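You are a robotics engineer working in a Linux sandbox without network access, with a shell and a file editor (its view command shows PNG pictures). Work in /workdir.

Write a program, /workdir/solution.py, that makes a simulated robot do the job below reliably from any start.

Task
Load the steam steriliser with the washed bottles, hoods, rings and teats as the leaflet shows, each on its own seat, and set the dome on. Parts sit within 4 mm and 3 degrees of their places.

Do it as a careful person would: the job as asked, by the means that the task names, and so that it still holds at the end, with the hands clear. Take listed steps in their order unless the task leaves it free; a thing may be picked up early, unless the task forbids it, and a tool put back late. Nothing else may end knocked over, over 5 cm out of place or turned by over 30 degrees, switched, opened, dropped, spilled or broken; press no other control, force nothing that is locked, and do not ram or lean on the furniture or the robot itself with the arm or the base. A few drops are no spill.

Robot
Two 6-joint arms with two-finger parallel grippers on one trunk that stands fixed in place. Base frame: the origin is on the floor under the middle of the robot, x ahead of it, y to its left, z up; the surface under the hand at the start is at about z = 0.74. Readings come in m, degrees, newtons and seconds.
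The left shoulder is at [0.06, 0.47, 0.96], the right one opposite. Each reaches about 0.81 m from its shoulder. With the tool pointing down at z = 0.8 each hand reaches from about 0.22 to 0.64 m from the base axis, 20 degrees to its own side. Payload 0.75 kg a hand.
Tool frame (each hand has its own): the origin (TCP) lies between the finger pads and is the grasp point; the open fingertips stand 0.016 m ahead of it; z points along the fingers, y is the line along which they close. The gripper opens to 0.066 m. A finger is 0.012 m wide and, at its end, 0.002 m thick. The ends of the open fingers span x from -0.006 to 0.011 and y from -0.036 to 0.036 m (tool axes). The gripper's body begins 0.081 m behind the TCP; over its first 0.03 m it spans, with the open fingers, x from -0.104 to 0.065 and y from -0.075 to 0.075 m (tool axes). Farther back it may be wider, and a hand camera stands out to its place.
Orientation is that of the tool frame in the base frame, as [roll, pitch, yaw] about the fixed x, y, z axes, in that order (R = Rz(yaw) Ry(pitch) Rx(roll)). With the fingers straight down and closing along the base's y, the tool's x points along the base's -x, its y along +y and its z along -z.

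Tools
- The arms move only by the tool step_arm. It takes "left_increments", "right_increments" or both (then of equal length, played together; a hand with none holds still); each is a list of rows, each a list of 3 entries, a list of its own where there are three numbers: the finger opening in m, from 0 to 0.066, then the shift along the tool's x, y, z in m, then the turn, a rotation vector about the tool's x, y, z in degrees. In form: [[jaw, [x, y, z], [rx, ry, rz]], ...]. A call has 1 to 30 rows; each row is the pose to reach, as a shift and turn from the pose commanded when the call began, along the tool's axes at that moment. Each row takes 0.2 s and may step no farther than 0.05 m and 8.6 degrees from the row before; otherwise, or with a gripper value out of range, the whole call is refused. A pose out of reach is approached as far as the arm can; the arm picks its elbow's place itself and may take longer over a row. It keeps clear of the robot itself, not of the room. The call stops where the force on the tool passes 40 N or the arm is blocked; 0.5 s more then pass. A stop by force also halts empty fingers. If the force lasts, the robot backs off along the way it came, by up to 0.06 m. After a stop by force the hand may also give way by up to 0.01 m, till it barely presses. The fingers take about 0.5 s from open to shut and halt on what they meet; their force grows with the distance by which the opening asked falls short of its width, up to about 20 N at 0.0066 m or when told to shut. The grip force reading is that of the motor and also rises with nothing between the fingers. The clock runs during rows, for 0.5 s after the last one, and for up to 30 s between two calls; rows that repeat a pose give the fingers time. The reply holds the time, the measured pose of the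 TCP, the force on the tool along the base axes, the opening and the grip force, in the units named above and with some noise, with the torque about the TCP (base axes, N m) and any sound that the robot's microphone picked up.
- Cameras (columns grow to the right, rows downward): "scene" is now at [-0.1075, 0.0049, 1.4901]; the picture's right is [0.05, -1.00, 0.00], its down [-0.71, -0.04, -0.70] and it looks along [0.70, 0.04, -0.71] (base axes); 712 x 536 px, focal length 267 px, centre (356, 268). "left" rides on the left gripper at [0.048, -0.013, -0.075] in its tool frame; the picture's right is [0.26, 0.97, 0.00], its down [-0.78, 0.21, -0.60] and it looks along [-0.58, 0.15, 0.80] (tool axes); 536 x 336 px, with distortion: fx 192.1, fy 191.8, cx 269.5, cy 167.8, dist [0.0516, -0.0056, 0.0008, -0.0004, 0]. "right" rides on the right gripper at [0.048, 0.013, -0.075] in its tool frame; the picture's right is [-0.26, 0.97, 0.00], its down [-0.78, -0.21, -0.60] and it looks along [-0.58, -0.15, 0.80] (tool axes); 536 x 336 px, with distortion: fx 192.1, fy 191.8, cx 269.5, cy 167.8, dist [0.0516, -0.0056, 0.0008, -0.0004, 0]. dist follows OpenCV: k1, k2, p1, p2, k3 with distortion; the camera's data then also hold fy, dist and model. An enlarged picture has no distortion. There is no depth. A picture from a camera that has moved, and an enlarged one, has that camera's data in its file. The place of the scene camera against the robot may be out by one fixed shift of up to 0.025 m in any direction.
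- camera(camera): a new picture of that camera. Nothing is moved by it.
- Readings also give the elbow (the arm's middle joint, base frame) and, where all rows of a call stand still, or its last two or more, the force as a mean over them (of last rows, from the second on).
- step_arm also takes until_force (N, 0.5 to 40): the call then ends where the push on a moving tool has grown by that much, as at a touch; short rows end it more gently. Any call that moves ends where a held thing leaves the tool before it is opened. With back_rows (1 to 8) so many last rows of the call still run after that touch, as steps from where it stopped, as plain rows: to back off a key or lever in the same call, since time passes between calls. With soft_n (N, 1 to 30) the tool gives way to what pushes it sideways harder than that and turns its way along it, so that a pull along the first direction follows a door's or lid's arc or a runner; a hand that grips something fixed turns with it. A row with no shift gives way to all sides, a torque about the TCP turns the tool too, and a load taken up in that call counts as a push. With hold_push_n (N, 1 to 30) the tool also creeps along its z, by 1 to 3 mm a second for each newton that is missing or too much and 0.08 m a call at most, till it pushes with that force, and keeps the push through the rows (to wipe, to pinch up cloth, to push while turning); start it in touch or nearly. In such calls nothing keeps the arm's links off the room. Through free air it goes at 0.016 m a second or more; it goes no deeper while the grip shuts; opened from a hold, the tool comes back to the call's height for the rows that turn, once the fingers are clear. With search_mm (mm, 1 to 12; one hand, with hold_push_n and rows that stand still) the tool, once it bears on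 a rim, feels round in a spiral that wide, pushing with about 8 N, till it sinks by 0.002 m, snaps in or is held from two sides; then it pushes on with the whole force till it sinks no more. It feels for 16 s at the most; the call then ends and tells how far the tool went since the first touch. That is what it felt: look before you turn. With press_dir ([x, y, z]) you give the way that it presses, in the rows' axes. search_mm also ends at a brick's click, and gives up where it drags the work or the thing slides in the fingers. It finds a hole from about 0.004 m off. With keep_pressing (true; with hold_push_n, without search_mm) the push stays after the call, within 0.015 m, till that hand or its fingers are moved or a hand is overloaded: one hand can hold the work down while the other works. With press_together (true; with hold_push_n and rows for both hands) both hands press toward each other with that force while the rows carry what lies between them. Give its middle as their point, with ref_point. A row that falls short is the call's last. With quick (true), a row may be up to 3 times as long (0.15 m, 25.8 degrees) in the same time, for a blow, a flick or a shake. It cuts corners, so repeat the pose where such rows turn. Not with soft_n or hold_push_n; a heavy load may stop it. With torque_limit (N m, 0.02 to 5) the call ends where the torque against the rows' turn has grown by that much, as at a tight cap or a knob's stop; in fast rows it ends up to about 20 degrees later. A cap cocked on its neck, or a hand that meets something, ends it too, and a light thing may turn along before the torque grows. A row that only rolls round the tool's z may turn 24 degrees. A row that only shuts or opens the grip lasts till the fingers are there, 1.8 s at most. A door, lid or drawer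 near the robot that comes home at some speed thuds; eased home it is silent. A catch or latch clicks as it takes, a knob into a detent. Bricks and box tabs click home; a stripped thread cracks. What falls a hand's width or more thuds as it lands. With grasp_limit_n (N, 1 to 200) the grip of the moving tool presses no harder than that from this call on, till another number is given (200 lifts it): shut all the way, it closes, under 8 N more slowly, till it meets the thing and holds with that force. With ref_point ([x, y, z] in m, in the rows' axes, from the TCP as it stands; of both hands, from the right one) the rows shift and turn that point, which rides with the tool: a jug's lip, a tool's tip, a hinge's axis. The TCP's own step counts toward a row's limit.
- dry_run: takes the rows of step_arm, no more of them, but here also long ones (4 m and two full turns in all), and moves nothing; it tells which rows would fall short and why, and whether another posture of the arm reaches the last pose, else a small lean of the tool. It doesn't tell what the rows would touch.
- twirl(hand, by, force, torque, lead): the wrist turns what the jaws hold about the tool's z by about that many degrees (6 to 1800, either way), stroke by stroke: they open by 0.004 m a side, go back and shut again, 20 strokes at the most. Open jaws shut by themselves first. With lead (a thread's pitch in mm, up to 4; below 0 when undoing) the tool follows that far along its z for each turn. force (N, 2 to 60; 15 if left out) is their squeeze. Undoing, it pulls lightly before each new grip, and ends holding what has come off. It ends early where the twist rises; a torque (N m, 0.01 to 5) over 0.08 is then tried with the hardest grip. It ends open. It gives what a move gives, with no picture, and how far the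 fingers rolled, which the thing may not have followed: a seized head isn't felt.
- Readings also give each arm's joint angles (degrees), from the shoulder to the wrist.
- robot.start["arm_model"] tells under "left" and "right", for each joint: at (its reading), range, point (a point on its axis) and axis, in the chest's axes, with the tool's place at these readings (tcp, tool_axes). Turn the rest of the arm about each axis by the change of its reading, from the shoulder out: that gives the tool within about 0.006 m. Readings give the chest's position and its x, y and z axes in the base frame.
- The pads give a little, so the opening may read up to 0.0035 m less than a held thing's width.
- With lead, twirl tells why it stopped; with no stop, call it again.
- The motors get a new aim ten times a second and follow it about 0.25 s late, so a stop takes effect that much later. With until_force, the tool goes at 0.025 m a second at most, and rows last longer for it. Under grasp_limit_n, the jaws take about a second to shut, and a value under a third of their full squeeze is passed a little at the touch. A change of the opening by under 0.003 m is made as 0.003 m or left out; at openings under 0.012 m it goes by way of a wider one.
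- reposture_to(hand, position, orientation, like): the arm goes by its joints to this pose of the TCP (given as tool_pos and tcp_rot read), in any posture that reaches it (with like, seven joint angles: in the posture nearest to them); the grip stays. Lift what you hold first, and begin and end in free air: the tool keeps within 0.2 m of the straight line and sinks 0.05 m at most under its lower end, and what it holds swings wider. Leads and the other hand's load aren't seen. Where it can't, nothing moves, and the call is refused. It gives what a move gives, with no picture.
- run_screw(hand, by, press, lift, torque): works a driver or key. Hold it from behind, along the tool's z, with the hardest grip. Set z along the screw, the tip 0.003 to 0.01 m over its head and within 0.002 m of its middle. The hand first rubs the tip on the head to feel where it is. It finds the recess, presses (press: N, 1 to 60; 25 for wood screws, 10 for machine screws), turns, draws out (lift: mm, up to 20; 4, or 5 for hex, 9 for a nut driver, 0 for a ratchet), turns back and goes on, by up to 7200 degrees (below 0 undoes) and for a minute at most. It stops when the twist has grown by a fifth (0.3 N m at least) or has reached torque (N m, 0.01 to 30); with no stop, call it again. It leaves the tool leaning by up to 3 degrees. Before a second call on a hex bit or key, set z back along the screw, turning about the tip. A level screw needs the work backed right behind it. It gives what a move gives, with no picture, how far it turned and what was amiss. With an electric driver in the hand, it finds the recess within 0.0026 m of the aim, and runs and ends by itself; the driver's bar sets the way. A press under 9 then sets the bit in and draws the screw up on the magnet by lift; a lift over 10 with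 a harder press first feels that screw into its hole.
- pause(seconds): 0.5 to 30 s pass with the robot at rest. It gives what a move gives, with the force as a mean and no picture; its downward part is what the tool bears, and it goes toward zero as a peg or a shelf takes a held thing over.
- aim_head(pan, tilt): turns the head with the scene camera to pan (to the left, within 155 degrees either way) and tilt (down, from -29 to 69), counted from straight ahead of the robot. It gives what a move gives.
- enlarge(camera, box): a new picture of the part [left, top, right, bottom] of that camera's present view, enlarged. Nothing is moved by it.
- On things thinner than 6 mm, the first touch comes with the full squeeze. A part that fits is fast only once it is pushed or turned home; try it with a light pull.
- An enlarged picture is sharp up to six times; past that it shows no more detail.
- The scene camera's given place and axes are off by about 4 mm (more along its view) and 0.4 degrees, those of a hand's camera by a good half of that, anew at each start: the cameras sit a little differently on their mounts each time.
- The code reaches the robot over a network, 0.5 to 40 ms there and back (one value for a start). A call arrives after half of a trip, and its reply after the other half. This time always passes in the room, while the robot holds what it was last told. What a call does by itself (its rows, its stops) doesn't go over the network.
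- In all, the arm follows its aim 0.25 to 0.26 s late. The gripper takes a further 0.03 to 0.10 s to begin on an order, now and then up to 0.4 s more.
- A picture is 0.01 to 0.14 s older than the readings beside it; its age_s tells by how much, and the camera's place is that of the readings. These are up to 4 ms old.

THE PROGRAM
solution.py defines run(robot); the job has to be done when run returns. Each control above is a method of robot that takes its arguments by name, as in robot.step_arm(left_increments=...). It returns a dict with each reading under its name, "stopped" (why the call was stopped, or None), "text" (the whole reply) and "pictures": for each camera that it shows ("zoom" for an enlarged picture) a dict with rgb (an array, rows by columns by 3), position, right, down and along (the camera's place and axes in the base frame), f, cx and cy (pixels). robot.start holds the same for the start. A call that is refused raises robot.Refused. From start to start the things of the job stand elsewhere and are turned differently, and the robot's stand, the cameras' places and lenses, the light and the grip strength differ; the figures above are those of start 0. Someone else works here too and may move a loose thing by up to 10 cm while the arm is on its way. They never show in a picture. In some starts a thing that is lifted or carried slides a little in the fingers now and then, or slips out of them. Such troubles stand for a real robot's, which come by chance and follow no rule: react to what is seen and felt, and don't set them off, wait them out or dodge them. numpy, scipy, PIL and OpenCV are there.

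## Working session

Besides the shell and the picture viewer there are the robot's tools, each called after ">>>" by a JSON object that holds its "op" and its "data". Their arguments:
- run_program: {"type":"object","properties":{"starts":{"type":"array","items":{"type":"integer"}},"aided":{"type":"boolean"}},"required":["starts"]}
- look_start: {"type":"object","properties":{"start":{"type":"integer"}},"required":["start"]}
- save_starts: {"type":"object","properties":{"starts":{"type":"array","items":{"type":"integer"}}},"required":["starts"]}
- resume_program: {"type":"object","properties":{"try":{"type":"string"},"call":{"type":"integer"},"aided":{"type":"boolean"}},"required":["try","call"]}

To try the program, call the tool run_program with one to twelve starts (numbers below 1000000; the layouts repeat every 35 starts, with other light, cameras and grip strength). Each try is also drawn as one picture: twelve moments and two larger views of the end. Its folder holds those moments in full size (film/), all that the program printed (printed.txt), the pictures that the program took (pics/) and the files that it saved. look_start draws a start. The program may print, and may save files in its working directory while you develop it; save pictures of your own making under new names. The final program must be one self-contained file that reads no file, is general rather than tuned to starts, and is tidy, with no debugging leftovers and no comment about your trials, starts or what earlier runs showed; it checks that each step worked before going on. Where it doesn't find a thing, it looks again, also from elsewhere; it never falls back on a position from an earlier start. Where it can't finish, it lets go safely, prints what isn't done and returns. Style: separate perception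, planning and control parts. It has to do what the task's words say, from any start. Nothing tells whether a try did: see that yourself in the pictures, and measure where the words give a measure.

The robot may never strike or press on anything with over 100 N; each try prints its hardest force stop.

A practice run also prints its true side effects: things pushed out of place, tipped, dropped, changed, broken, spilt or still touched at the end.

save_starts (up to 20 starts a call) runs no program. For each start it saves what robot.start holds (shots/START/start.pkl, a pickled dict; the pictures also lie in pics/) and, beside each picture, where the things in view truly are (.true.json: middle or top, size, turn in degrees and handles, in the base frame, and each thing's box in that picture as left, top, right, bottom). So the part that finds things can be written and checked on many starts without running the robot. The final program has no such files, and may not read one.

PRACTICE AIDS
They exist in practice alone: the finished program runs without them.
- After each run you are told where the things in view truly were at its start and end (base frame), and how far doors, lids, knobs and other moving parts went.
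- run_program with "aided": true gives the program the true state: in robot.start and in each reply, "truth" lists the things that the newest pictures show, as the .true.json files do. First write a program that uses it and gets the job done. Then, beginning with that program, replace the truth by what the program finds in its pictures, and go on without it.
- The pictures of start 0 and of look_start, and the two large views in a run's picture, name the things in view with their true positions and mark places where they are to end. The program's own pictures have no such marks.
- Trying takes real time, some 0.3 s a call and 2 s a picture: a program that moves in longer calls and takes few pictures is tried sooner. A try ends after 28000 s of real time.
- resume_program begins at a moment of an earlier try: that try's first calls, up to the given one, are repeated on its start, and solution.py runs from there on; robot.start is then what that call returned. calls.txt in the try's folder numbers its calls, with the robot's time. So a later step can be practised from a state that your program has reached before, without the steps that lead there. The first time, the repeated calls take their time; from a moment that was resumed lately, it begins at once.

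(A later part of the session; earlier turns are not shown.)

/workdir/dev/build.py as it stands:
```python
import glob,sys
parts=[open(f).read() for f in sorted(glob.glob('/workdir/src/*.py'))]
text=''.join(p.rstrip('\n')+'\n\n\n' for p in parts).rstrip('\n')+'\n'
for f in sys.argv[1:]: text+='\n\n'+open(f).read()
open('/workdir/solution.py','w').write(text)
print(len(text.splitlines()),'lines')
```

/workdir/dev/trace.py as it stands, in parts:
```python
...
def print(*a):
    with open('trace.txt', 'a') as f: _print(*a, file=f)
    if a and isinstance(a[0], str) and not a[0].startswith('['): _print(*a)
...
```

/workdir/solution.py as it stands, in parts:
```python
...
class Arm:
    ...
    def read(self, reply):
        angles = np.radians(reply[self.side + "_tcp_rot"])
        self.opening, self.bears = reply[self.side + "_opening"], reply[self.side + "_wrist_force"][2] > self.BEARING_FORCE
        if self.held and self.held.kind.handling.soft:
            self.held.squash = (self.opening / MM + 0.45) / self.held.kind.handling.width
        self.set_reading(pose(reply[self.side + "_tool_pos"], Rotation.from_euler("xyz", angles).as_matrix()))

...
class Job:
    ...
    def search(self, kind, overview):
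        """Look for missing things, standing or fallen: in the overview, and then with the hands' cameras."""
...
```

```bash
cd /workdir && python3 dev/build.py && python3 - <<'E'
import ast,re,collections
s=open('/workdir/solution.py').read(); t=ast.parse(s)
words=collections.Counter(re.findall(r'[A-Za-z_]\w*',re.sub(r'""".*?"""','',re.sub(r'#.*','',s),flags=re.S)))
defs=set()
for n in ast.walk(t):
    if isinstance(n,(ast.FunctionDef,ast.ClassDef)):
        defs.add(n.name)
        if isinstance(n,ast.FunctionDef):
            used={x.id for x in ast.walk(n) if isinstance(x,ast.Name) and isinstance(x.ctx,ast.Load)}
            st={x.id for x in ast.walk(n) if isinstance(x,ast.Name) and isinstance(x.ctx,ast.Store)}|{a.arg for a in n.args.args}
            u=st-used-{'_','self'}
            if u: print('unused in',n.name,u)
    elif isinstance(n,ast.Name) and isinstance(n.ctx,ast.Store): defs.add(n.id)
    elif isinstance(n,ast.Attribute) and isinstance(n.ctx,ast.Store): defs.add(n.attr)
    elif isinstance(n,ast.alias): defs.add(n.asname or n.name)
print('once:',[d for d in defs if words[d]<2])
print('long:',[i+1 for i,l in enumerate(s.splitlines()) if len(l)>128])
print([l.strip()[:90] for l in s.splitlines() if re.search(r'(#|""").*(start \d|trial|earlier run|tried|debug|TODO)',l)])
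print(len(s.splitlines()), re.findall(r'\bopen\(|imwrite|pickle|truth',s))
E
cat src/10_geometry.py
```

```text
1977 lines
unused in edges {'eye'}
once: ['__len__']
long: []
['GAZES = [(0, 50), (15, 42), (-15, 42)]      # pans and tilts of the head that are tried if']
1977 []
# =====================================================================================
# Geometry
# =====================================================================================

MM = 0.001
UP = np.array([0.0, 0.0, 1.0])


def norm(vector):
    return float(np.linalg.norm(vector))


def wrap(angle, period=360.0):
    return (angle + period / 2) % period - period / 2


def polar(radius, angle, height=0.0):
    return np.array([radius * math.cos(math.radians(angle)), radius * math.sin(math.radians(angle)), height])


def bearing(vector):
    return math.degrees(math.atan2(vector[1], vector[0]))


def rot(vector):
    """Rotation matrix of a rotation vector."""
    return cv2.Rodrigues(np.radians(np.asarray(vector, float)))[0]


def rot_vector(matrix):
    return np.degrees(Rotation.from_matrix(matrix).as_rotvec())


def pose(position=(0, 0, 0), rotation=None):
    matrix = np.eye(4)
    matrix[:3, 3] = position
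    if rotation is not None:
        matrix[:3, :3] = rotation
    return matrix


def upright(position, yaw=0.0):
    return pose(position, rot([0, 0, yaw]))


def inverse(matrix):
    return pose(-matrix[:3, :3].T @ matrix[:3, 3], matrix[:3, :3].T)


def apply(matrix, points):
    return np.asarray(points) @ matrix[:3, :3].T + matrix[:3, 3]


def raised(matrix, height):
    return pose(matrix[:3, 3] + height * UP, matrix[:3, :3])


def at_height(matrix, height):
    return raised(matrix, height - matrix[2, 3])


def twisted(matrix, change):
    """The pose after a shift and a turn about its own origin, both in the outer frame's axes."""
    return pose(matrix[:3, 3] + change[:3], rot(change[3:]) @ matrix[:3, :3])


def difference(a, b):
    """The twist that leads from pose b to pose a."""
    return np.r_[a[:3, 3] - b[:3, 3], rot_vector(a[:3, :3] @ b[:3, :3].T)]


def between(start, end, share):
    return twisted(start, difference(end, start) * share)


def miss(place, goal):
    """How far a pose is from a goal: sideways and in height (mm), in tilt and in yaw."""
    step = difference(goal, place)
    return np.array([norm(step[:2]) / MM, abs(step[2]) / MM, norm(step[3:5]), abs(step[5])])


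def doubt(shift=0.0, height=0.0, tilt=0.0, yaw=0.0):
    """Columns of the twists by which a pose may be off, at one standard deviation (mm, degrees)."""
    spreads = np.array([shift * MM, shift * MM, height * MM, tilt, tilt, yaw])
    return np.diag(spreads)[:, spreads > 0]


def about(point, twists):
    """The same twists, turning about a point that lies so far from the origin."""
    return np.r_[twists[:3] + np.cross(point, np.radians(twists[3:]), axis=0), twists[3:]]


def tilt_of(matrix):
    return math.degrees(math.acos(np.clip(matrix[2, 2], -1, 1)))


class Frame:
    """A pose that may ride on another frame."""

    squash = 1.0        # how far a grip has narrowed it along its y axis

    def __init__(self, local, parent=None):
        self.local, self.parent = local, parent

    @property
    def place(self):
        return self.local if self.parent is None else self.parent.place @ self.local

    @property
    def position(self):
        return self.place[:3, 3]

    def attach(self, parent):
        self.local = self.place if parent is None else inverse(parent.place) @ self.place
        self.parent = parent
```

```bash
cd /workdir && wc -l solution.py && python3 dev/build.py && wc -l solution.py && python3 -c "import ast;ast.parse(open('solution.py').read());print('ok')" && diff <(cat old/src_ctx13e/*.py) <(cat src/*.py) | head -5; ls runs | tail -5
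```

```text
1977 solution.py
1977 lines
1977 solution.py
ok
047_start146
047_start147
047_start148
047_start149
047_start231
```

>>> {"op": "run_program", "data": {"starts": [150,151]}}

```text
start 150: the program ran to its end; ended at 907 s after 707 calls; force stops 0; side effects: none; picture: runs/048_start150/film.png
truly, at the start (base frame, m): steam steriliser middle [0.376, 0.05, 0.832], turned -90.0 degrees; purple washed hood middle [0.405, 0.481, 0.767], turned 161.0 degrees; purple washed ring middle [0.337, 0.466, 0.754], turned -90.0 degrees; purple washed bottle middle [0.493, 0.392, 0.79], turned 90.0 degrees; amber teat middle [0.269, 0.466, 0.765], turned -90.0 degrees; purple washed hood middle [0.411, 0.392, 0.767], turned -90.0 degrees; purple washed ring middle [0.337, 0.392, 0.754], turned -90.0 degrees; amber teat middle [0.269, 0.392, 0.765], turned -90.0 degrees; purple washed bottle middle [0.493, 0.466, 0.79], turned 90.0 degrees; purple washed bottle middle [0.493, 0.318, 0.79], turned 90.0 degrees; purple washed hood middle [0.411, 0.318, 0.767], turned -90.0 degrees; purple washed ring middle [0.337, 0.318, 0.754], turned -90.0 degrees; upper rack middle [0.296, -0.185, 0.762], turned -90.0 degrees; amber teat middle [0.269, 0.318, 0.765], turned -90.0 degrees; purple washed bottle middle [0.493, 0.244, 0.79], turned 90.0 degrees; purple washed hood middle [0.411, 0.244, 0.767], turned -90.0 degrees
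truly, at the end (base frame, m): steam steriliser middle [0.376, 0.05, 0.832], turned -90.0 degrees; purple washed hood middle [0.376, -0.021, 0.823], turned -109.0 degrees; purple washed ring middle [0.313, 0.049, 0.912], turned -159.0 degrees; purple washed bottle middle [0.324, 0.0, 0.846], turned 130.0 degrees; amber teat middle [0.329, 0.096, 0.925], turned 126.0 degrees; purple washed ring middle [0.378, -0.013, 0.912], turned -170.0 degrees; amber teat middle [0.332, 0.003, 0.925], turned -125.0 degrees; purple washed bottle middle [0.426, -0.001, 0.846], turned 105.0 degrees; purple washed hood middle [0.306, 0.05, 0.823], turned -40.0 degrees; purple washed ring middle [0.439, 0.051, 0.912], turned -90.0 degrees; upper rack middle [0.376, 0.05, 0.921], turned -89.0 degrees; amber teat middle [0.421, 0.097, 0.925], turned -134.0 degrees; purple washed bottle middle [0.326, 0.102, 0.846], turned 75.0 degrees; purple washed hood middle [0.376, 0.12, 0.823], turned -120.0 degrees; steriliser dome middle [0.375, 0.049, 0.893], turned -83.0 degrees; purple washed ring middle [0.374, 0.113, 0.912], turned -4.0 degrees
Setback: the right arm was stopped: stopped in row 11 (right hand): the held thing left the tool; the commanded pose is now the measured one.
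The steriliser is loaded and its dome is on.

start 151: the program ran to its end; ended at 876 s after 660 calls; force stops 0; side effects: none; picture: runs/048_start151/film.png
truly, at the start (base frame, m): steam steriliser middle [0.476, 0.05, 0.832], turned -90.0 degrees; purple washed hood middle [0.511, 0.466, 0.767], turned -90.0 degrees; purple washed ring middle [0.437, 0.466, 0.754], turned -90.0 degrees; purple washed bottle middle [0.593, 0.392, 0.79], turned 90.0 degrees; amber teat middle [0.369, 0.466, 0.765], turned -90.0 degrees; purple washed hood middle [0.511, 0.392, 0.767], turned -90.0 degrees; purple washed ring middle [0.437, 0.392, 0.754], turned -90.0 degrees; amber teat middle [0.369, 0.392, 0.765], turned -90.0 degrees; purple washed bottle middle [0.593, 0.466, 0.79], turned 90.0 degrees; purple washed bottle middle [0.593, 0.318, 0.79], turned 90.0 degrees; purple washed hood middle [0.511, 0.318, 0.767], turned -90.0 degrees; purple washed ring middle [0.437, 0.318, 0.754], turned -90.0 degrees; upper rack middle [0.389, -0.183, 0.762], turned -91.0 degrees; amber teat middle [0.369, 0.318, 0.765], turned -90.0 degrees; purple washed bottle middle [0.593, 0.244, 0.79], turned 90.0 degrees; purple washed hood middle [0.511, 0.244, 0.767], turned -90.0 degrees
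truly, at the end (base frame, m): steam steriliser middle [0.476, 0.05, 0.832], turned -90.0 degrees; purple washed hood middle [0.478, -0.021, 0.823], turned -5.0 degrees; purple washed ring middle [0.474, 0.114, 0.912], turned -168.0 degrees; purple washed bottle middle [0.425, -0.001, 0.846], turned 116.0 degrees; amber teat middle [0.522, 0.097, 0.925], turned -78.0 degrees; purple washed ring middle [0.413, 0.049, 0.912], turned -102.0 degrees; amber teat middle [0.43, 0.004, 0.925], turned -173.0 degrees; purple washed bottle middle [0.526, -0.001, 0.846], turned 90.0 degrees; purple washed hood middle [0.405, 0.05, 0.823], turned -40.0 degrees; purple washed ring middle [0.539, 0.051, 0.912], turned -69.0 degrees; upper rack middle [0.476, 0.05, 0.921], turned -89.0 degrees; amber teat middle [0.523, 0.006, 0.925], turned -175.0 degrees; purple washed bottle middle [0.424, 0.1, 0.846], turned 80.0 degrees; purple washed hood middle [0.477, 0.122, 0.823], turned -124.0 degrees; steriliser dome middle [0.476, 0.051, 0.893], turned -90.0 degrees; purple washed ring middle [0.478, -0.012, 0.912], turned 17.0 degrees
The steriliser is loaded and its dome is on.
```

View /workdir/runs/048_start150/film.png

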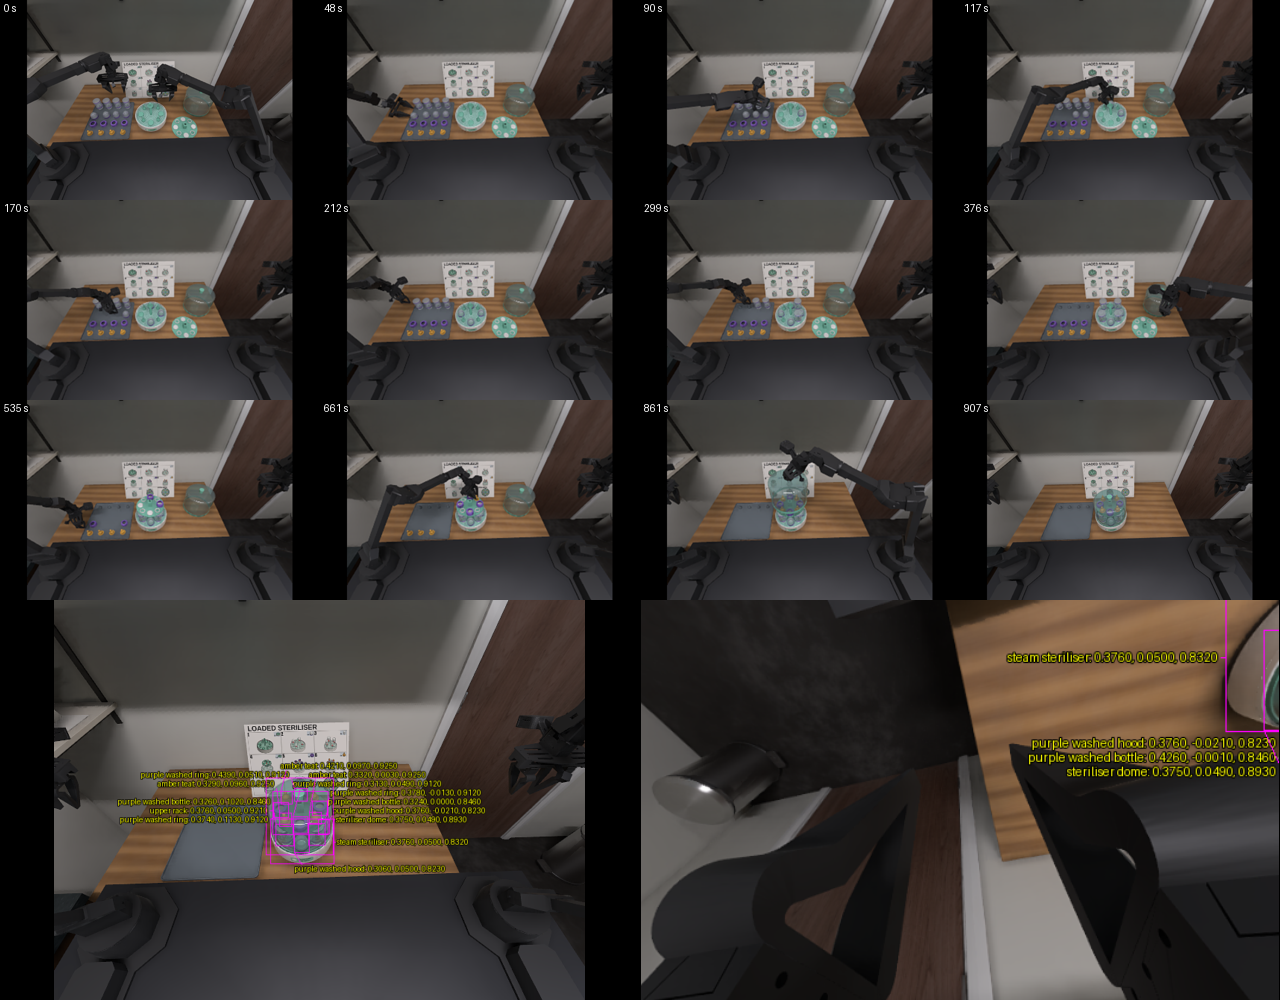

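```bash
cd /workdir && wc -l solution.py && md5sum solution.py && cat runs/048_start150/printed.txt && grep -n -i "left the tool" runs/048_start150/calls.txt | head
```

```text
1977 solution.py
438df51d634795706c8b19a989087011  solution.py
Setback: the right arm was stopped: stopped in row 11 (right hand): the held thing left the tool; the commanded pose is now the measured one.
The steriliser is loaded and its dome is on.
```

```bash
cd /workdir && ls runs/048_start150 && wc -l runs/048_start150/calls.txt && grep -n -i -E "stop|left the|thud" runs/048_start150/calls.txt | cut -c1-220 | head; sed -n 1,3p runs/048_start150/calls.txt | cut -c1-220; grep -n "right" runs/048_start150/calls.txt | cut -c1-90 | sed -n '1,400p' | awk 'NR%12==0' | head -30
```

```text
calls.txt
film
film.png
pics
printed.txt
solution.py
707 runs/048_start150/calls.txt
1 4.9 s step_arm
2 10.9 s step_arm
3 10.9 s enlarge
```

>>> {"op": "run_program", "data": {"starts": [26,27,28,29]}}

```text
start 26: the program ran to its end; ended at 910 s after 739 calls; force stops 0; side effects: none; picture: runs/049_start26/film.png
truly, at the start (base frame, m): steam steriliser middle [0.476, 0.05, 0.832], turned -90.0 degrees; purple washed hood middle [0.511, 0.466, 0.767], turned -90.0 degrees; purple washed ring middle [0.437, 0.466, 0.754], turned -90.0 degrees; purple washed bottle middle [0.593, 0.392, 0.79], turned 90.0 degrees; amber teat middle [0.369, 0.466, 0.765], turned -90.0 degrees; purple washed hood middle [0.511, 0.392, 0.767], turned -90.0 degrees; purple washed ring middle [0.437, 0.392, 0.754], turned -90.0 degrees; amber teat middle [0.369, 0.392, 0.765], turned -90.0 degrees; purple washed bottle middle [0.593, 0.466, 0.79], turned 90.0 degrees; purple washed bottle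 middle [0.593, 0.318, 0.79], turned 90.0 degrees; purple washed hood middle [0.511, 0.318, 0.767], turned -90.0 degrees; purple washed ring middle [0.437, 0.318, 0.754], turned -90.0 degrees; upper rack middle [0.396, -0.185, 0.762], turned -90.0 degrees; amber teat middle [0.369, 0.318, 0.765], turned -90.0 degrees; purple washed bottle middle [0.593, 0.244, 0.79], turned 90.0 degrees; purple washed hood middle [0.511, 0.244, 0.767], turned -90.0 degrees
truly, at the end (base frame, m): steam steriliser middle [0.476, 0.05, 0.832], turned -90.0 degrees; purple washed ring middle [0.413, 0.05, 0.912], turned -55.0 degrees; amber teat middle [0.429, 0.094, 0.925], turned -50.0 degrees; purple washed hood middle [0.477, -0.022, 0.823], turned -49.0 degrees; purple washed ring middle [0.476, 0.112, 0.912], turned -85.0 degrees; amber teat middle [0.52, 0.096, 0.925], turned -169.0 degrees; purple washed bottle middle [0.425, 0.0, 0.846], turned 115.0 degrees; purple washed hood middle [0.476, 0.121, 0.823], turned -126.0 degrees; purple washed ring middle [0.476, -0.014, 0.912], turned 16.0 degrees; upper rack middle [0.476, 0.05, 0.921], turned -90.0 degrees; amber teat middle [0.522, 0.004, 0.925], turned -119.0 degrees; purple washed bottle middle [0.424, 0.101, 0.846], turned 80.0 degrees; purple washed hood middle [0.406, 0.05, 0.823], turned -30.0 degrees; steriliser dome middle [0.474, 0.05, 0.893], turned -84.0 degrees; purple washed ring middle [0.539, 0.05, 0.912], turned -75.0 degrees; amber teat middle [0.43, 0.005, 0.925], turned -146.0 degrees
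The steriliser is loaded and its dome is on.

start 27: the program ran to its end; ended at 962 s after 708 calls; force stops 0; side effects: none; picture: runs/049_start27/film.png
truly, at the start (base frame, m): steam steriliser middle [0.376, 0.15, 0.832], turned -90.0 degrees; purple washed hood middle [0.411, 0.566, 0.767], turned -90.0 degrees; purple washed ring middle [0.337, 0.566, 0.754], turned -90.0 degrees; purple washed bottle middle [0.493, 0.492, 0.79], turned 90.0 degrees; amber teat middle [0.269, 0.566, 0.765], turned -90.0 degrees; purple washed hood middle [0.411, 0.492, 0.767], turned -90.0 degrees; purple washed ring middle [0.337, 0.492, 0.754], turned -90.0 degrees; amber teat middle [0.269, 0.492, 0.765], turned -90.0 degrees; purple washed bottle middle [0.493, 0.566, 0.79], turned 90.0 degrees; purple washed bottle middle [0.493, 0.418, 0.79], turned 90.0 degrees; purple washed hood middle [0.411, 0.418, 0.767], turned -90.0 degrees; purple washed ring middle [0.337, 0.418, 0.754], turned -90.0 degrees; upper rack middle [0.288, -0.096, 0.762], turned -86.0 degrees; amber teat middle [0.269, 0.418, 0.765], turned -90.0 degrees; purple washed bottle middle [0.493, 0.344, 0.79], turned 90.0 degrees; purple washed hood middle [0.411, 0.344, 0.767], turned -90.0 degrees
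truly, at the end (base frame, m): steam steriliser middle [0.376, 0.15, 0.832], turned -90.0 degrees; purple washed ring middle [0.376, 0.214, 0.912], turned -110.0 degrees; purple washed bottle middle [0.325, 0.099, 0.846], turned 130.0 degrees; amber teat middle [0.422, 0.197, 0.925], turned -80.0 degrees; purple washed hood middle [0.375, 0.079, 0.823], turned 25.0 degrees; purple washed ring middle [0.439, 0.15, 0.912], turned -100.0 degrees; amber teat middle [0.331, 0.105, 0.925], turned -50.0 degrees; purple washed bottle middle [0.326, 0.201, 0.846], turned 61.0 degrees; purple washed ring middle [0.377, 0.088, 0.912], turned -165.0 degrees; upper rack middle [0.377, 0.151, 0.921], turned -90.0 degrees; amber teat middle [0.33, 0.196, 0.925], turned -125.0 degrees; purple washed hood middle [0.306, 0.151, 0.823], turned -40.0 degrees; steriliser dome middle [0.376, 0.15, 0.893], turned -72.0 degrees; purple washed ring middle [0.313, 0.15, 0.912], turned -25.0 degrees; amber teat middle [0.423, 0.104, 0.925], turned -21.0 degrees; drying tray middle [0.381, 0.455, 0.757], turned -90.0 degrees
Setback: a loose thing is not seen where it was, and may be in the way.
Setback: the bottle is not where it was.
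Setback: the bottle is not seen in the hand.
The steriliser is loaded and its dome is on.

start 28: the program ran to its end; ended at 910 s after 709 calls; force stops 0; side effects: none; picture: runs/049_start28/film.png
truly, at the start (base frame, m): steam steriliser middle [0.426, 0.05, 0.832], turned -90.0 degrees; purple washed hood middle [0.461, 0.466, 0.767], turned -90.0 degrees; purple washed ring middle [0.387, 0.466, 0.754], turned -90.0 degrees; purple washed bottle middle [0.543, 0.392, 0.79], turned 90.0 degrees; amber teat middle [0.319, 0.466, 0.765], turned -90.0 degrees; purple washed hood middle [0.461, 0.392, 0.767], turned -90.0 degrees; purple washed ring middle [0.387, 0.392, 0.754], turned -90.0 degrees; amber teat middle [0.319, 0.392, 0.765], turned -90.0 degrees; purple washed bottle middle [0.543, 0.466, 0.79], turned 90.0 degrees; purple washed bottle middle [0.543, 0.318, 0.79], turned 90.0 degrees; purple washed hood middle [0.461, 0.318, 0.767], turned -90.0 degrees; purple washed ring middle [0.387, 0.318, 0.754], turned -90.0 degrees; upper rack middle [0.346, -0.185, 0.762], turned -90.0 degrees; amber teat middle [0.319, 0.318, 0.765], turned -90.0 degrees; purple washed bottle middle [0.543, 0.244, 0.79], turned 90.0 degrees; purple washed hood middle [0.461, 0.244, 0.767], turned -90.0 degrees
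truly, at the end (base frame, m): steam steriliser middle [0.426, 0.05, 0.832], turned -90.0 degrees; purple washed hood middle [0.427, -0.021, 0.823], turned -5.0 degrees; purple washed ring middle [0.427, 0.113, 0.912], turned -111.0 degrees; purple washed bottle middle [0.376, 0.0, 0.846], turned 130.0 degrees; amber teat middle [0.38, 0.097, 0.925], turned -57.0 degrees; purple washed ring middle [0.363, 0.052, 0.912], turned 179.0 degrees; amber teat middle [0.472, 0.095, 0.925], turned -160.0 degrees; purple washed bottle middle [0.475, -0.001, 0.846], turned 101.0 degrees; purple washed hood middle [0.355, 0.049, 0.823], turned -36.0 degrees; purple washed ring middle [0.49, 0.048, 0.912], turned -86.0 degrees; upper rack middle [0.426, 0.05, 0.921], turned -91.0 degrees; amber teat middle [0.472, 0.003, 0.925], turned 170.0 degrees; purple washed bottle middle [0.375, 0.101, 0.846], turned 75.0 degrees; steriliser dome middle [0.425, 0.051, 0.893], turned -91.0 degrees; purple washed ring middle [0.426, -0.013, 0.912], turned 23.0 degrees; amber teat middle [0.38, 0.004, 0.925], turned -95.0 degrees
The steriliser is loaded and its dome is on.

start 29: the program ran to its end; ended at 931 s after 724 calls; force stops 0; side effects: none; picture: runs/049_start29/film.png
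truly, at the start (base frame, m): steam steriliser middle [0.376, 0.05, 0.832], turned -90.0 degrees; purple washed hood middle [0.41, 0.464, 0.767], turned -91.0 degrees; purple washed ring middle [0.336, 0.466, 0.754], turned -91.0 degrees; purple washed bottle middle [0.49, 0.389, 0.79], turned 89.0 degrees; amber teat middle [0.268, 0.467, 0.765], turned -91.0 degrees; purple washed hood middle [0.408, 0.39, 0.767], turned -91.0 degrees; purple washed ring middle [0.334, 0.392, 0.754], turned -91.0 degrees; amber teat middle [0.266, 0.393, 0.765], turned -91.0 degrees; purple washed bottle middle [0.492, 0.463, 0.79], turned 89.0 degrees; purple washed bottle middle [0.489, 0.315, 0.79], turned 89.0 degrees; purple washed hood middle [0.407, 0.316, 0.767], turned -91.0 degrees; purple washed ring middle [0.333, 0.318, 0.754], turned -91.0 degrees; upper rack middle [0.296, -0.185, 0.762], turned -90.0 degrees; amber teat middle [0.265, 0.319, 0.765], turned -91.0 degrees; purple washed bottle middle [0.487, 0.241, 0.79], turned 89.0 degrees; purple washed hood middle [0.405, 0.242, 0.767], turned -91.0 degrees
truly, at the end (base frame, m): steam steriliser middle [0.376, 0.05, 0.832], turned -90.0 degrees; purple washed hood middle [0.376, -0.02, 0.823], turned -6.0 degrees; purple washed ring middle [0.314, 0.051, 0.912], turned -161.0 degrees; purple washed bottle middle [0.325, 0.0, 0.846], turned 129.0 degrees; amber teat middle [0.421, 0.096, 0.925], turned -155.0 degrees; purple washed ring middle [0.375, -0.012, 0.912], turned -172.0 degrees; amber teat middle [0.329, 0.004, 0.925], turned -151.0 degrees; purple washed hood middle [0.306, 0.05, 0.823], turned -41.0 degrees; purple washed ring middle [0.438, 0.051, 0.912], turned -91.0 degrees; upper rack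 middle [0.376, 0.05, 0.921], turned -90.0 degrees; amber teat middle [0.33, 0.097, 0.925], turned 125.0 degrees; purple washed bottle middle [0.324, 0.101, 0.846], turned 74.0 degrees; purple washed hood middle [0.376, 0.121, 0.823], turned -120.0 degrees; steriliser dome middle [0.375, 0.049, 0.893], turned -72.0 degrees; purple washed ring middle [0.375, 0.114, 0.912], turned -6.0 degrees; amber teat middle [0.422, 0.004, 0.925], turned -86.0 degrees
The steriliser is loaded and its dome is on.
```

View /workdir/runs/049_start27/film.png

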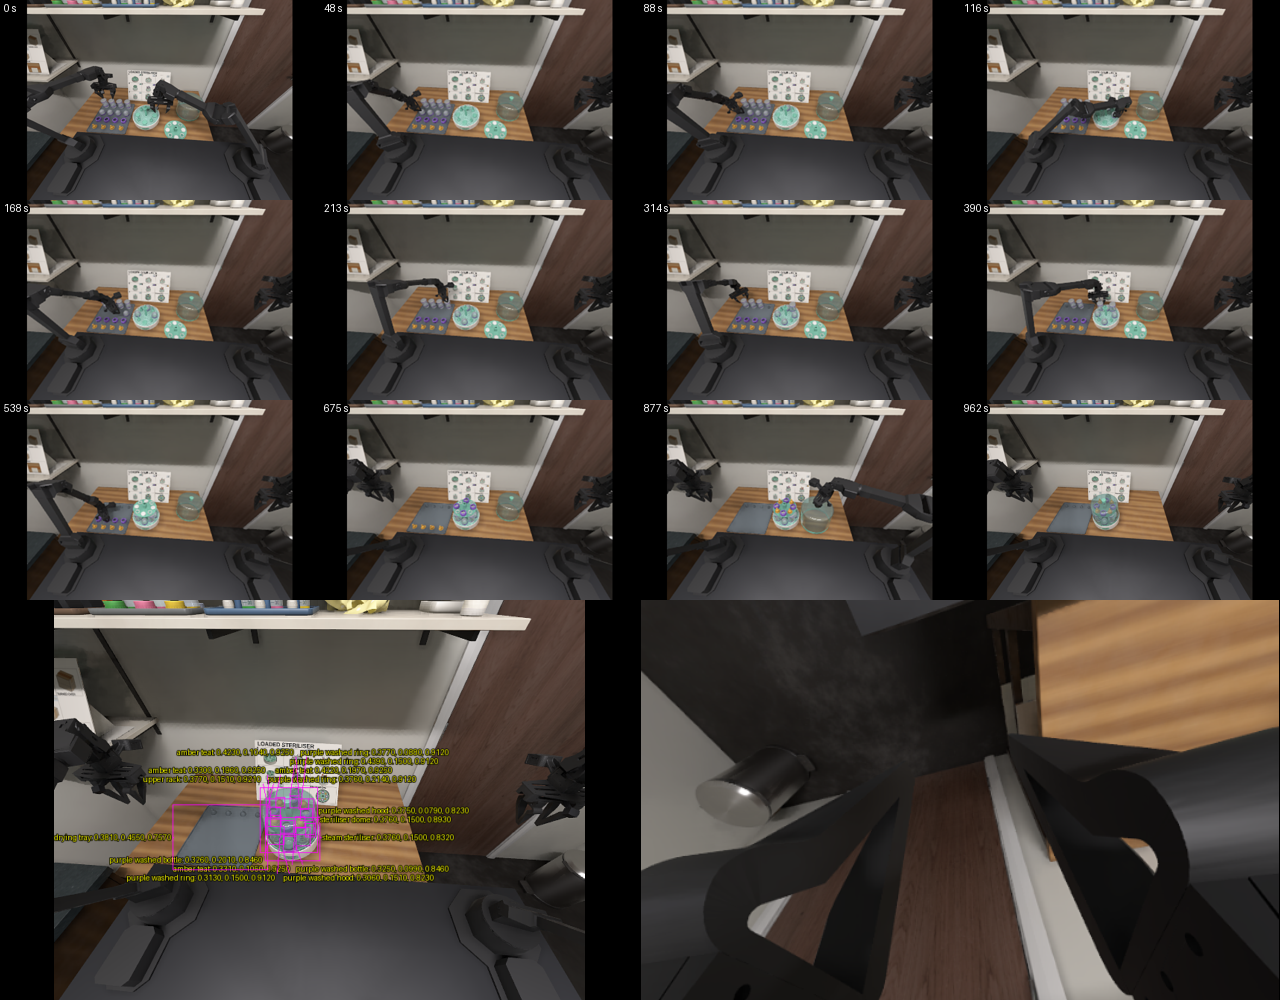

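```bash
cd /workdir && ls runs/049_start27/film runs/049_start27/pics | head -40; ls runs/049_start27/pics | wc -l; ls runs/049_start27/pics | tail -8; cat dev/mont.py | head -30
```

```text
runs/049_start27/film:
00_0s.png
01_48s.png
02_88s.png
03_116s.png
04_168s.png
05_213s.png
06_314s.png
07_390s.png
08_539s.png
09_675s.png
10_877s.png
11_962s.png

runs/049_start27/pics:
000_left.json
000_left.png
000_right.json
000_right.png
000_scene.json
000_scene.png
004_zoom.json
004_zoom.png
005_zoom.json
005_zoom.png
006_zoom.json
006_zoom.png
007_zoom.json
007_zoom.png
008_zoom.json
008_zoom.png
009_zoom.json
009_zoom.png
012_left.json
012_left.png
015_left.json
015_left.png
017_left.json
017_left.png
019_left.json
656
755_zoom.json
755_zoom.png
756_zoom.json
756_zoom.png
757_zoom.json
757_zoom.png
758_zoom.json
758_zoom.png
import sys,cv2,numpy as np,glob,os
def montage(ims,cols,w,out,labels=None,gamma=1.0):
    h=int(round(w*ims[0].shape[0]/ims[0].shape[1])); t=[]
    for i,im in enumerate(ims):
        s=min(w/im.shape[1],h/im.shape[0])
        r=cv2.resize(im,None,fx=s,fy=s,interpolation=cv2.INTER_AREA if s<1 else cv2.INTER_CUBIC)[:h,:w]
        if gamma!=1: r=(255*(r/255.)**gamma).astype('uint8')
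        c=np.zeros((h,w,3),'uint8'); c[:r.shape[0],:r.shape[1]]=r
        if labels: cv2.putText(c,str(labels[i]),(3,14),0,0.45,(0,255,255),1)
        t.append(c)
    while len(t)%cols: t.append(np.zeros_like(t[0]))
    cv2.imwrite(out,np.vstack([np.hstack(t[i:i+cols]) for i in range(0,len(t),cols)]))
if __name__=='__main__':
    d,cols,w=sys.argv[1],int(sys.argv[2]),int(sys.argv[3])
    fs=[]
    for a in sys.argv[4:]:
        fs+=sorted(glob.glob(f'{d}/{int(a):03d}_*.png')) if a.isdigit() else sorted(glob.glob(f'{d}/{a}'))
    montage([cv2.imread(f) for f in fs],cols,w,'/workdir/pics/m.png',[os.path.basename(f)[:-4] for f in fs],0.75)
```

```bash
cd /workdir && ls runs/049_start27/pics/*.png | sed 's/.*\///; s/.png//' | tr '\n' ' ' | sed 's/_left/l/g; s/_right/r/g; s/_zoom/z/g; s/_scene/s/g' | fold -w 200; cat runs/049_start27/pics/758_zoom.json | head -c 600
```

```text
000l 000r 000s 004z 005z 006z 007z 008z 009z 012l 015l 017l 019l 023l 027l 028z 032z 035l 038l 041l 043l 048l 051l 053l 057l 060l 061z 064z 066l 073l 075l 078l 080l 085l 087l 090l 094l 098l 099z 101z 
104l 107l 110l 112l 115l 118l 121l 123l 126l 130l 131z 133z 135l 139l 141l 143l 147z 148z 149z 150z 151z 152z 154l 156l 159l 163l 167l 168z 171z 173l 176l 179l 181l 183l 187l 189l 191l 194z 195z 196z 
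197z 198z 199z 201l 203l 205l 210l 212z 213z 214z 215z 216z 217z 220l 222l 224l 226l 228l 232l 235l 236z 238z 240l 243l 247l 255z 256z 257z 258z 259z 260z 262l 264l 266l 269l 272l 273z 276z 278l 284l 
287l 290l 292l 295l 297l 299l 302l 307l 308z 310z 312l 315l 318l 320l 322l 326l 328l 330l 333l 336l 337z 339z 341l 344l 349l 351l 353l 356z 357z 358z 359z 360z 361z 364l 367l 369l 374l 377l 378z 380z 
382l 385l 387l 389l 392l 395z 396z 397z 398z 399z 400z 402l 404l 406l 411l 415l 416z 418z 420l 426l 429l 431l 435l 437l 439l 442l 445l 446z 448z 450l 455l 457l 459l 463l 465l 467l 470l 473l 474z 476z 
478l 482l 484l 486l 491l 493l 495l 498l 501l 502z 504z 506l 509l 511l 513l 517z 518z 519z 520z 521z 522z 524l 526l 528l 531l 534l 535z 537z 539l 546l 548l 550l 554l 556l 558l 562l 566l 567z 569z 572l 
578l 580l 582l 585l 587l 589l 593l 597l 598z 600z 603l 607l 609l 611l 614l 616l 618l 621l 624l 625z 627z 629l 634l 636l 639l 642z 643z 644z 645z 646z 647z 649r 651r 653r 655r 657r 659r 662r 665r 666z 
667z 669z 672r 673z 677r 678z 681r 682z 685r 686z 691r 692z 694r 695z 699r 700z 702r 703z 708l 710l 712l 716l 719l 720z 721z 723z 725l 726z 729l 730z 733l 734z 737l 738z 740l 741z 743l 744z 746l 747z 
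749l 750z 753z 754z 755z 756z 757z 758z {"position": [-0.1074, 0.0071, 1.4904], "right": [0.0706, -0.9975, 0.0], "down": [-0.7058, -0.05, -0.7067], "along": [0.7049, 0.0499, -0.7075], "f": 1073.7, "cx": -280.0, "cy": -184.0, "age_s": 0.023}
```

```bash
cd /workdir && python3 dev/mont.py runs/049_start27/pics 4 400 168 171 236 238 273 276 308 310 337 339 378 380 && cp pics/m.png pics/m27a.png
```

```text
(no output)
```

View /workdir/pics/m27a.png

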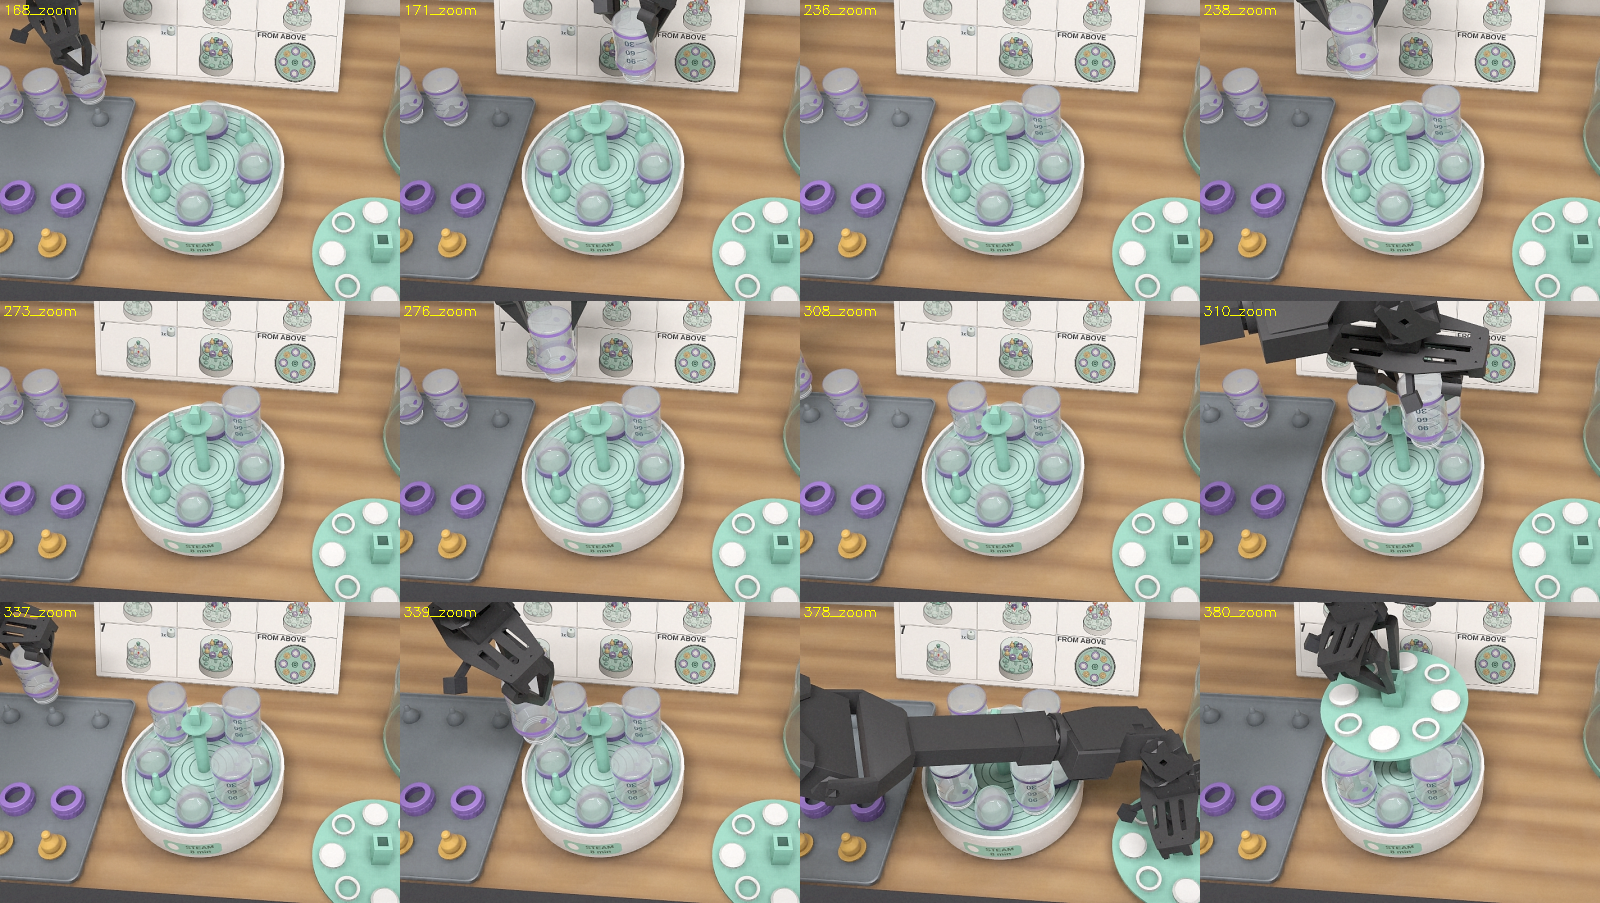

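```bash
cd /workdir && python3 dev/mont.py runs/049_start27/pics 5 320 191 201 203 205 210 220 222 224 226 228 232 235 240 243 247 255 256 257 258 259 262 264 266 269 272 && cp pics/m.png pics/m27b.png; sed -n 225,245p runs/049_start27/calls.txt | tr '\n' ';'
```

```text
225 351.6 s enlarge;226 351.7 s enlarge;227 351.7 s enlarge;228 351.8 s enlarge;229 359.1 s step_arm;230 359.1 s camera;231 360.3 s step_arm;232 360.3 s camera;233 362.4 s step_arm;234 362.4 s camera;235 363.5 s step_arm;236 365.4 s step_arm;237 365.4 s camera;238 367.3 s step_arm;239 369.9 s step_arm;240 369.9 s camera;241 370.1 s enlarge;242 376.2 s step_arm;243 376.2 s enlarge;244 378.6 s step_arm;245 378.6 s camera;
```

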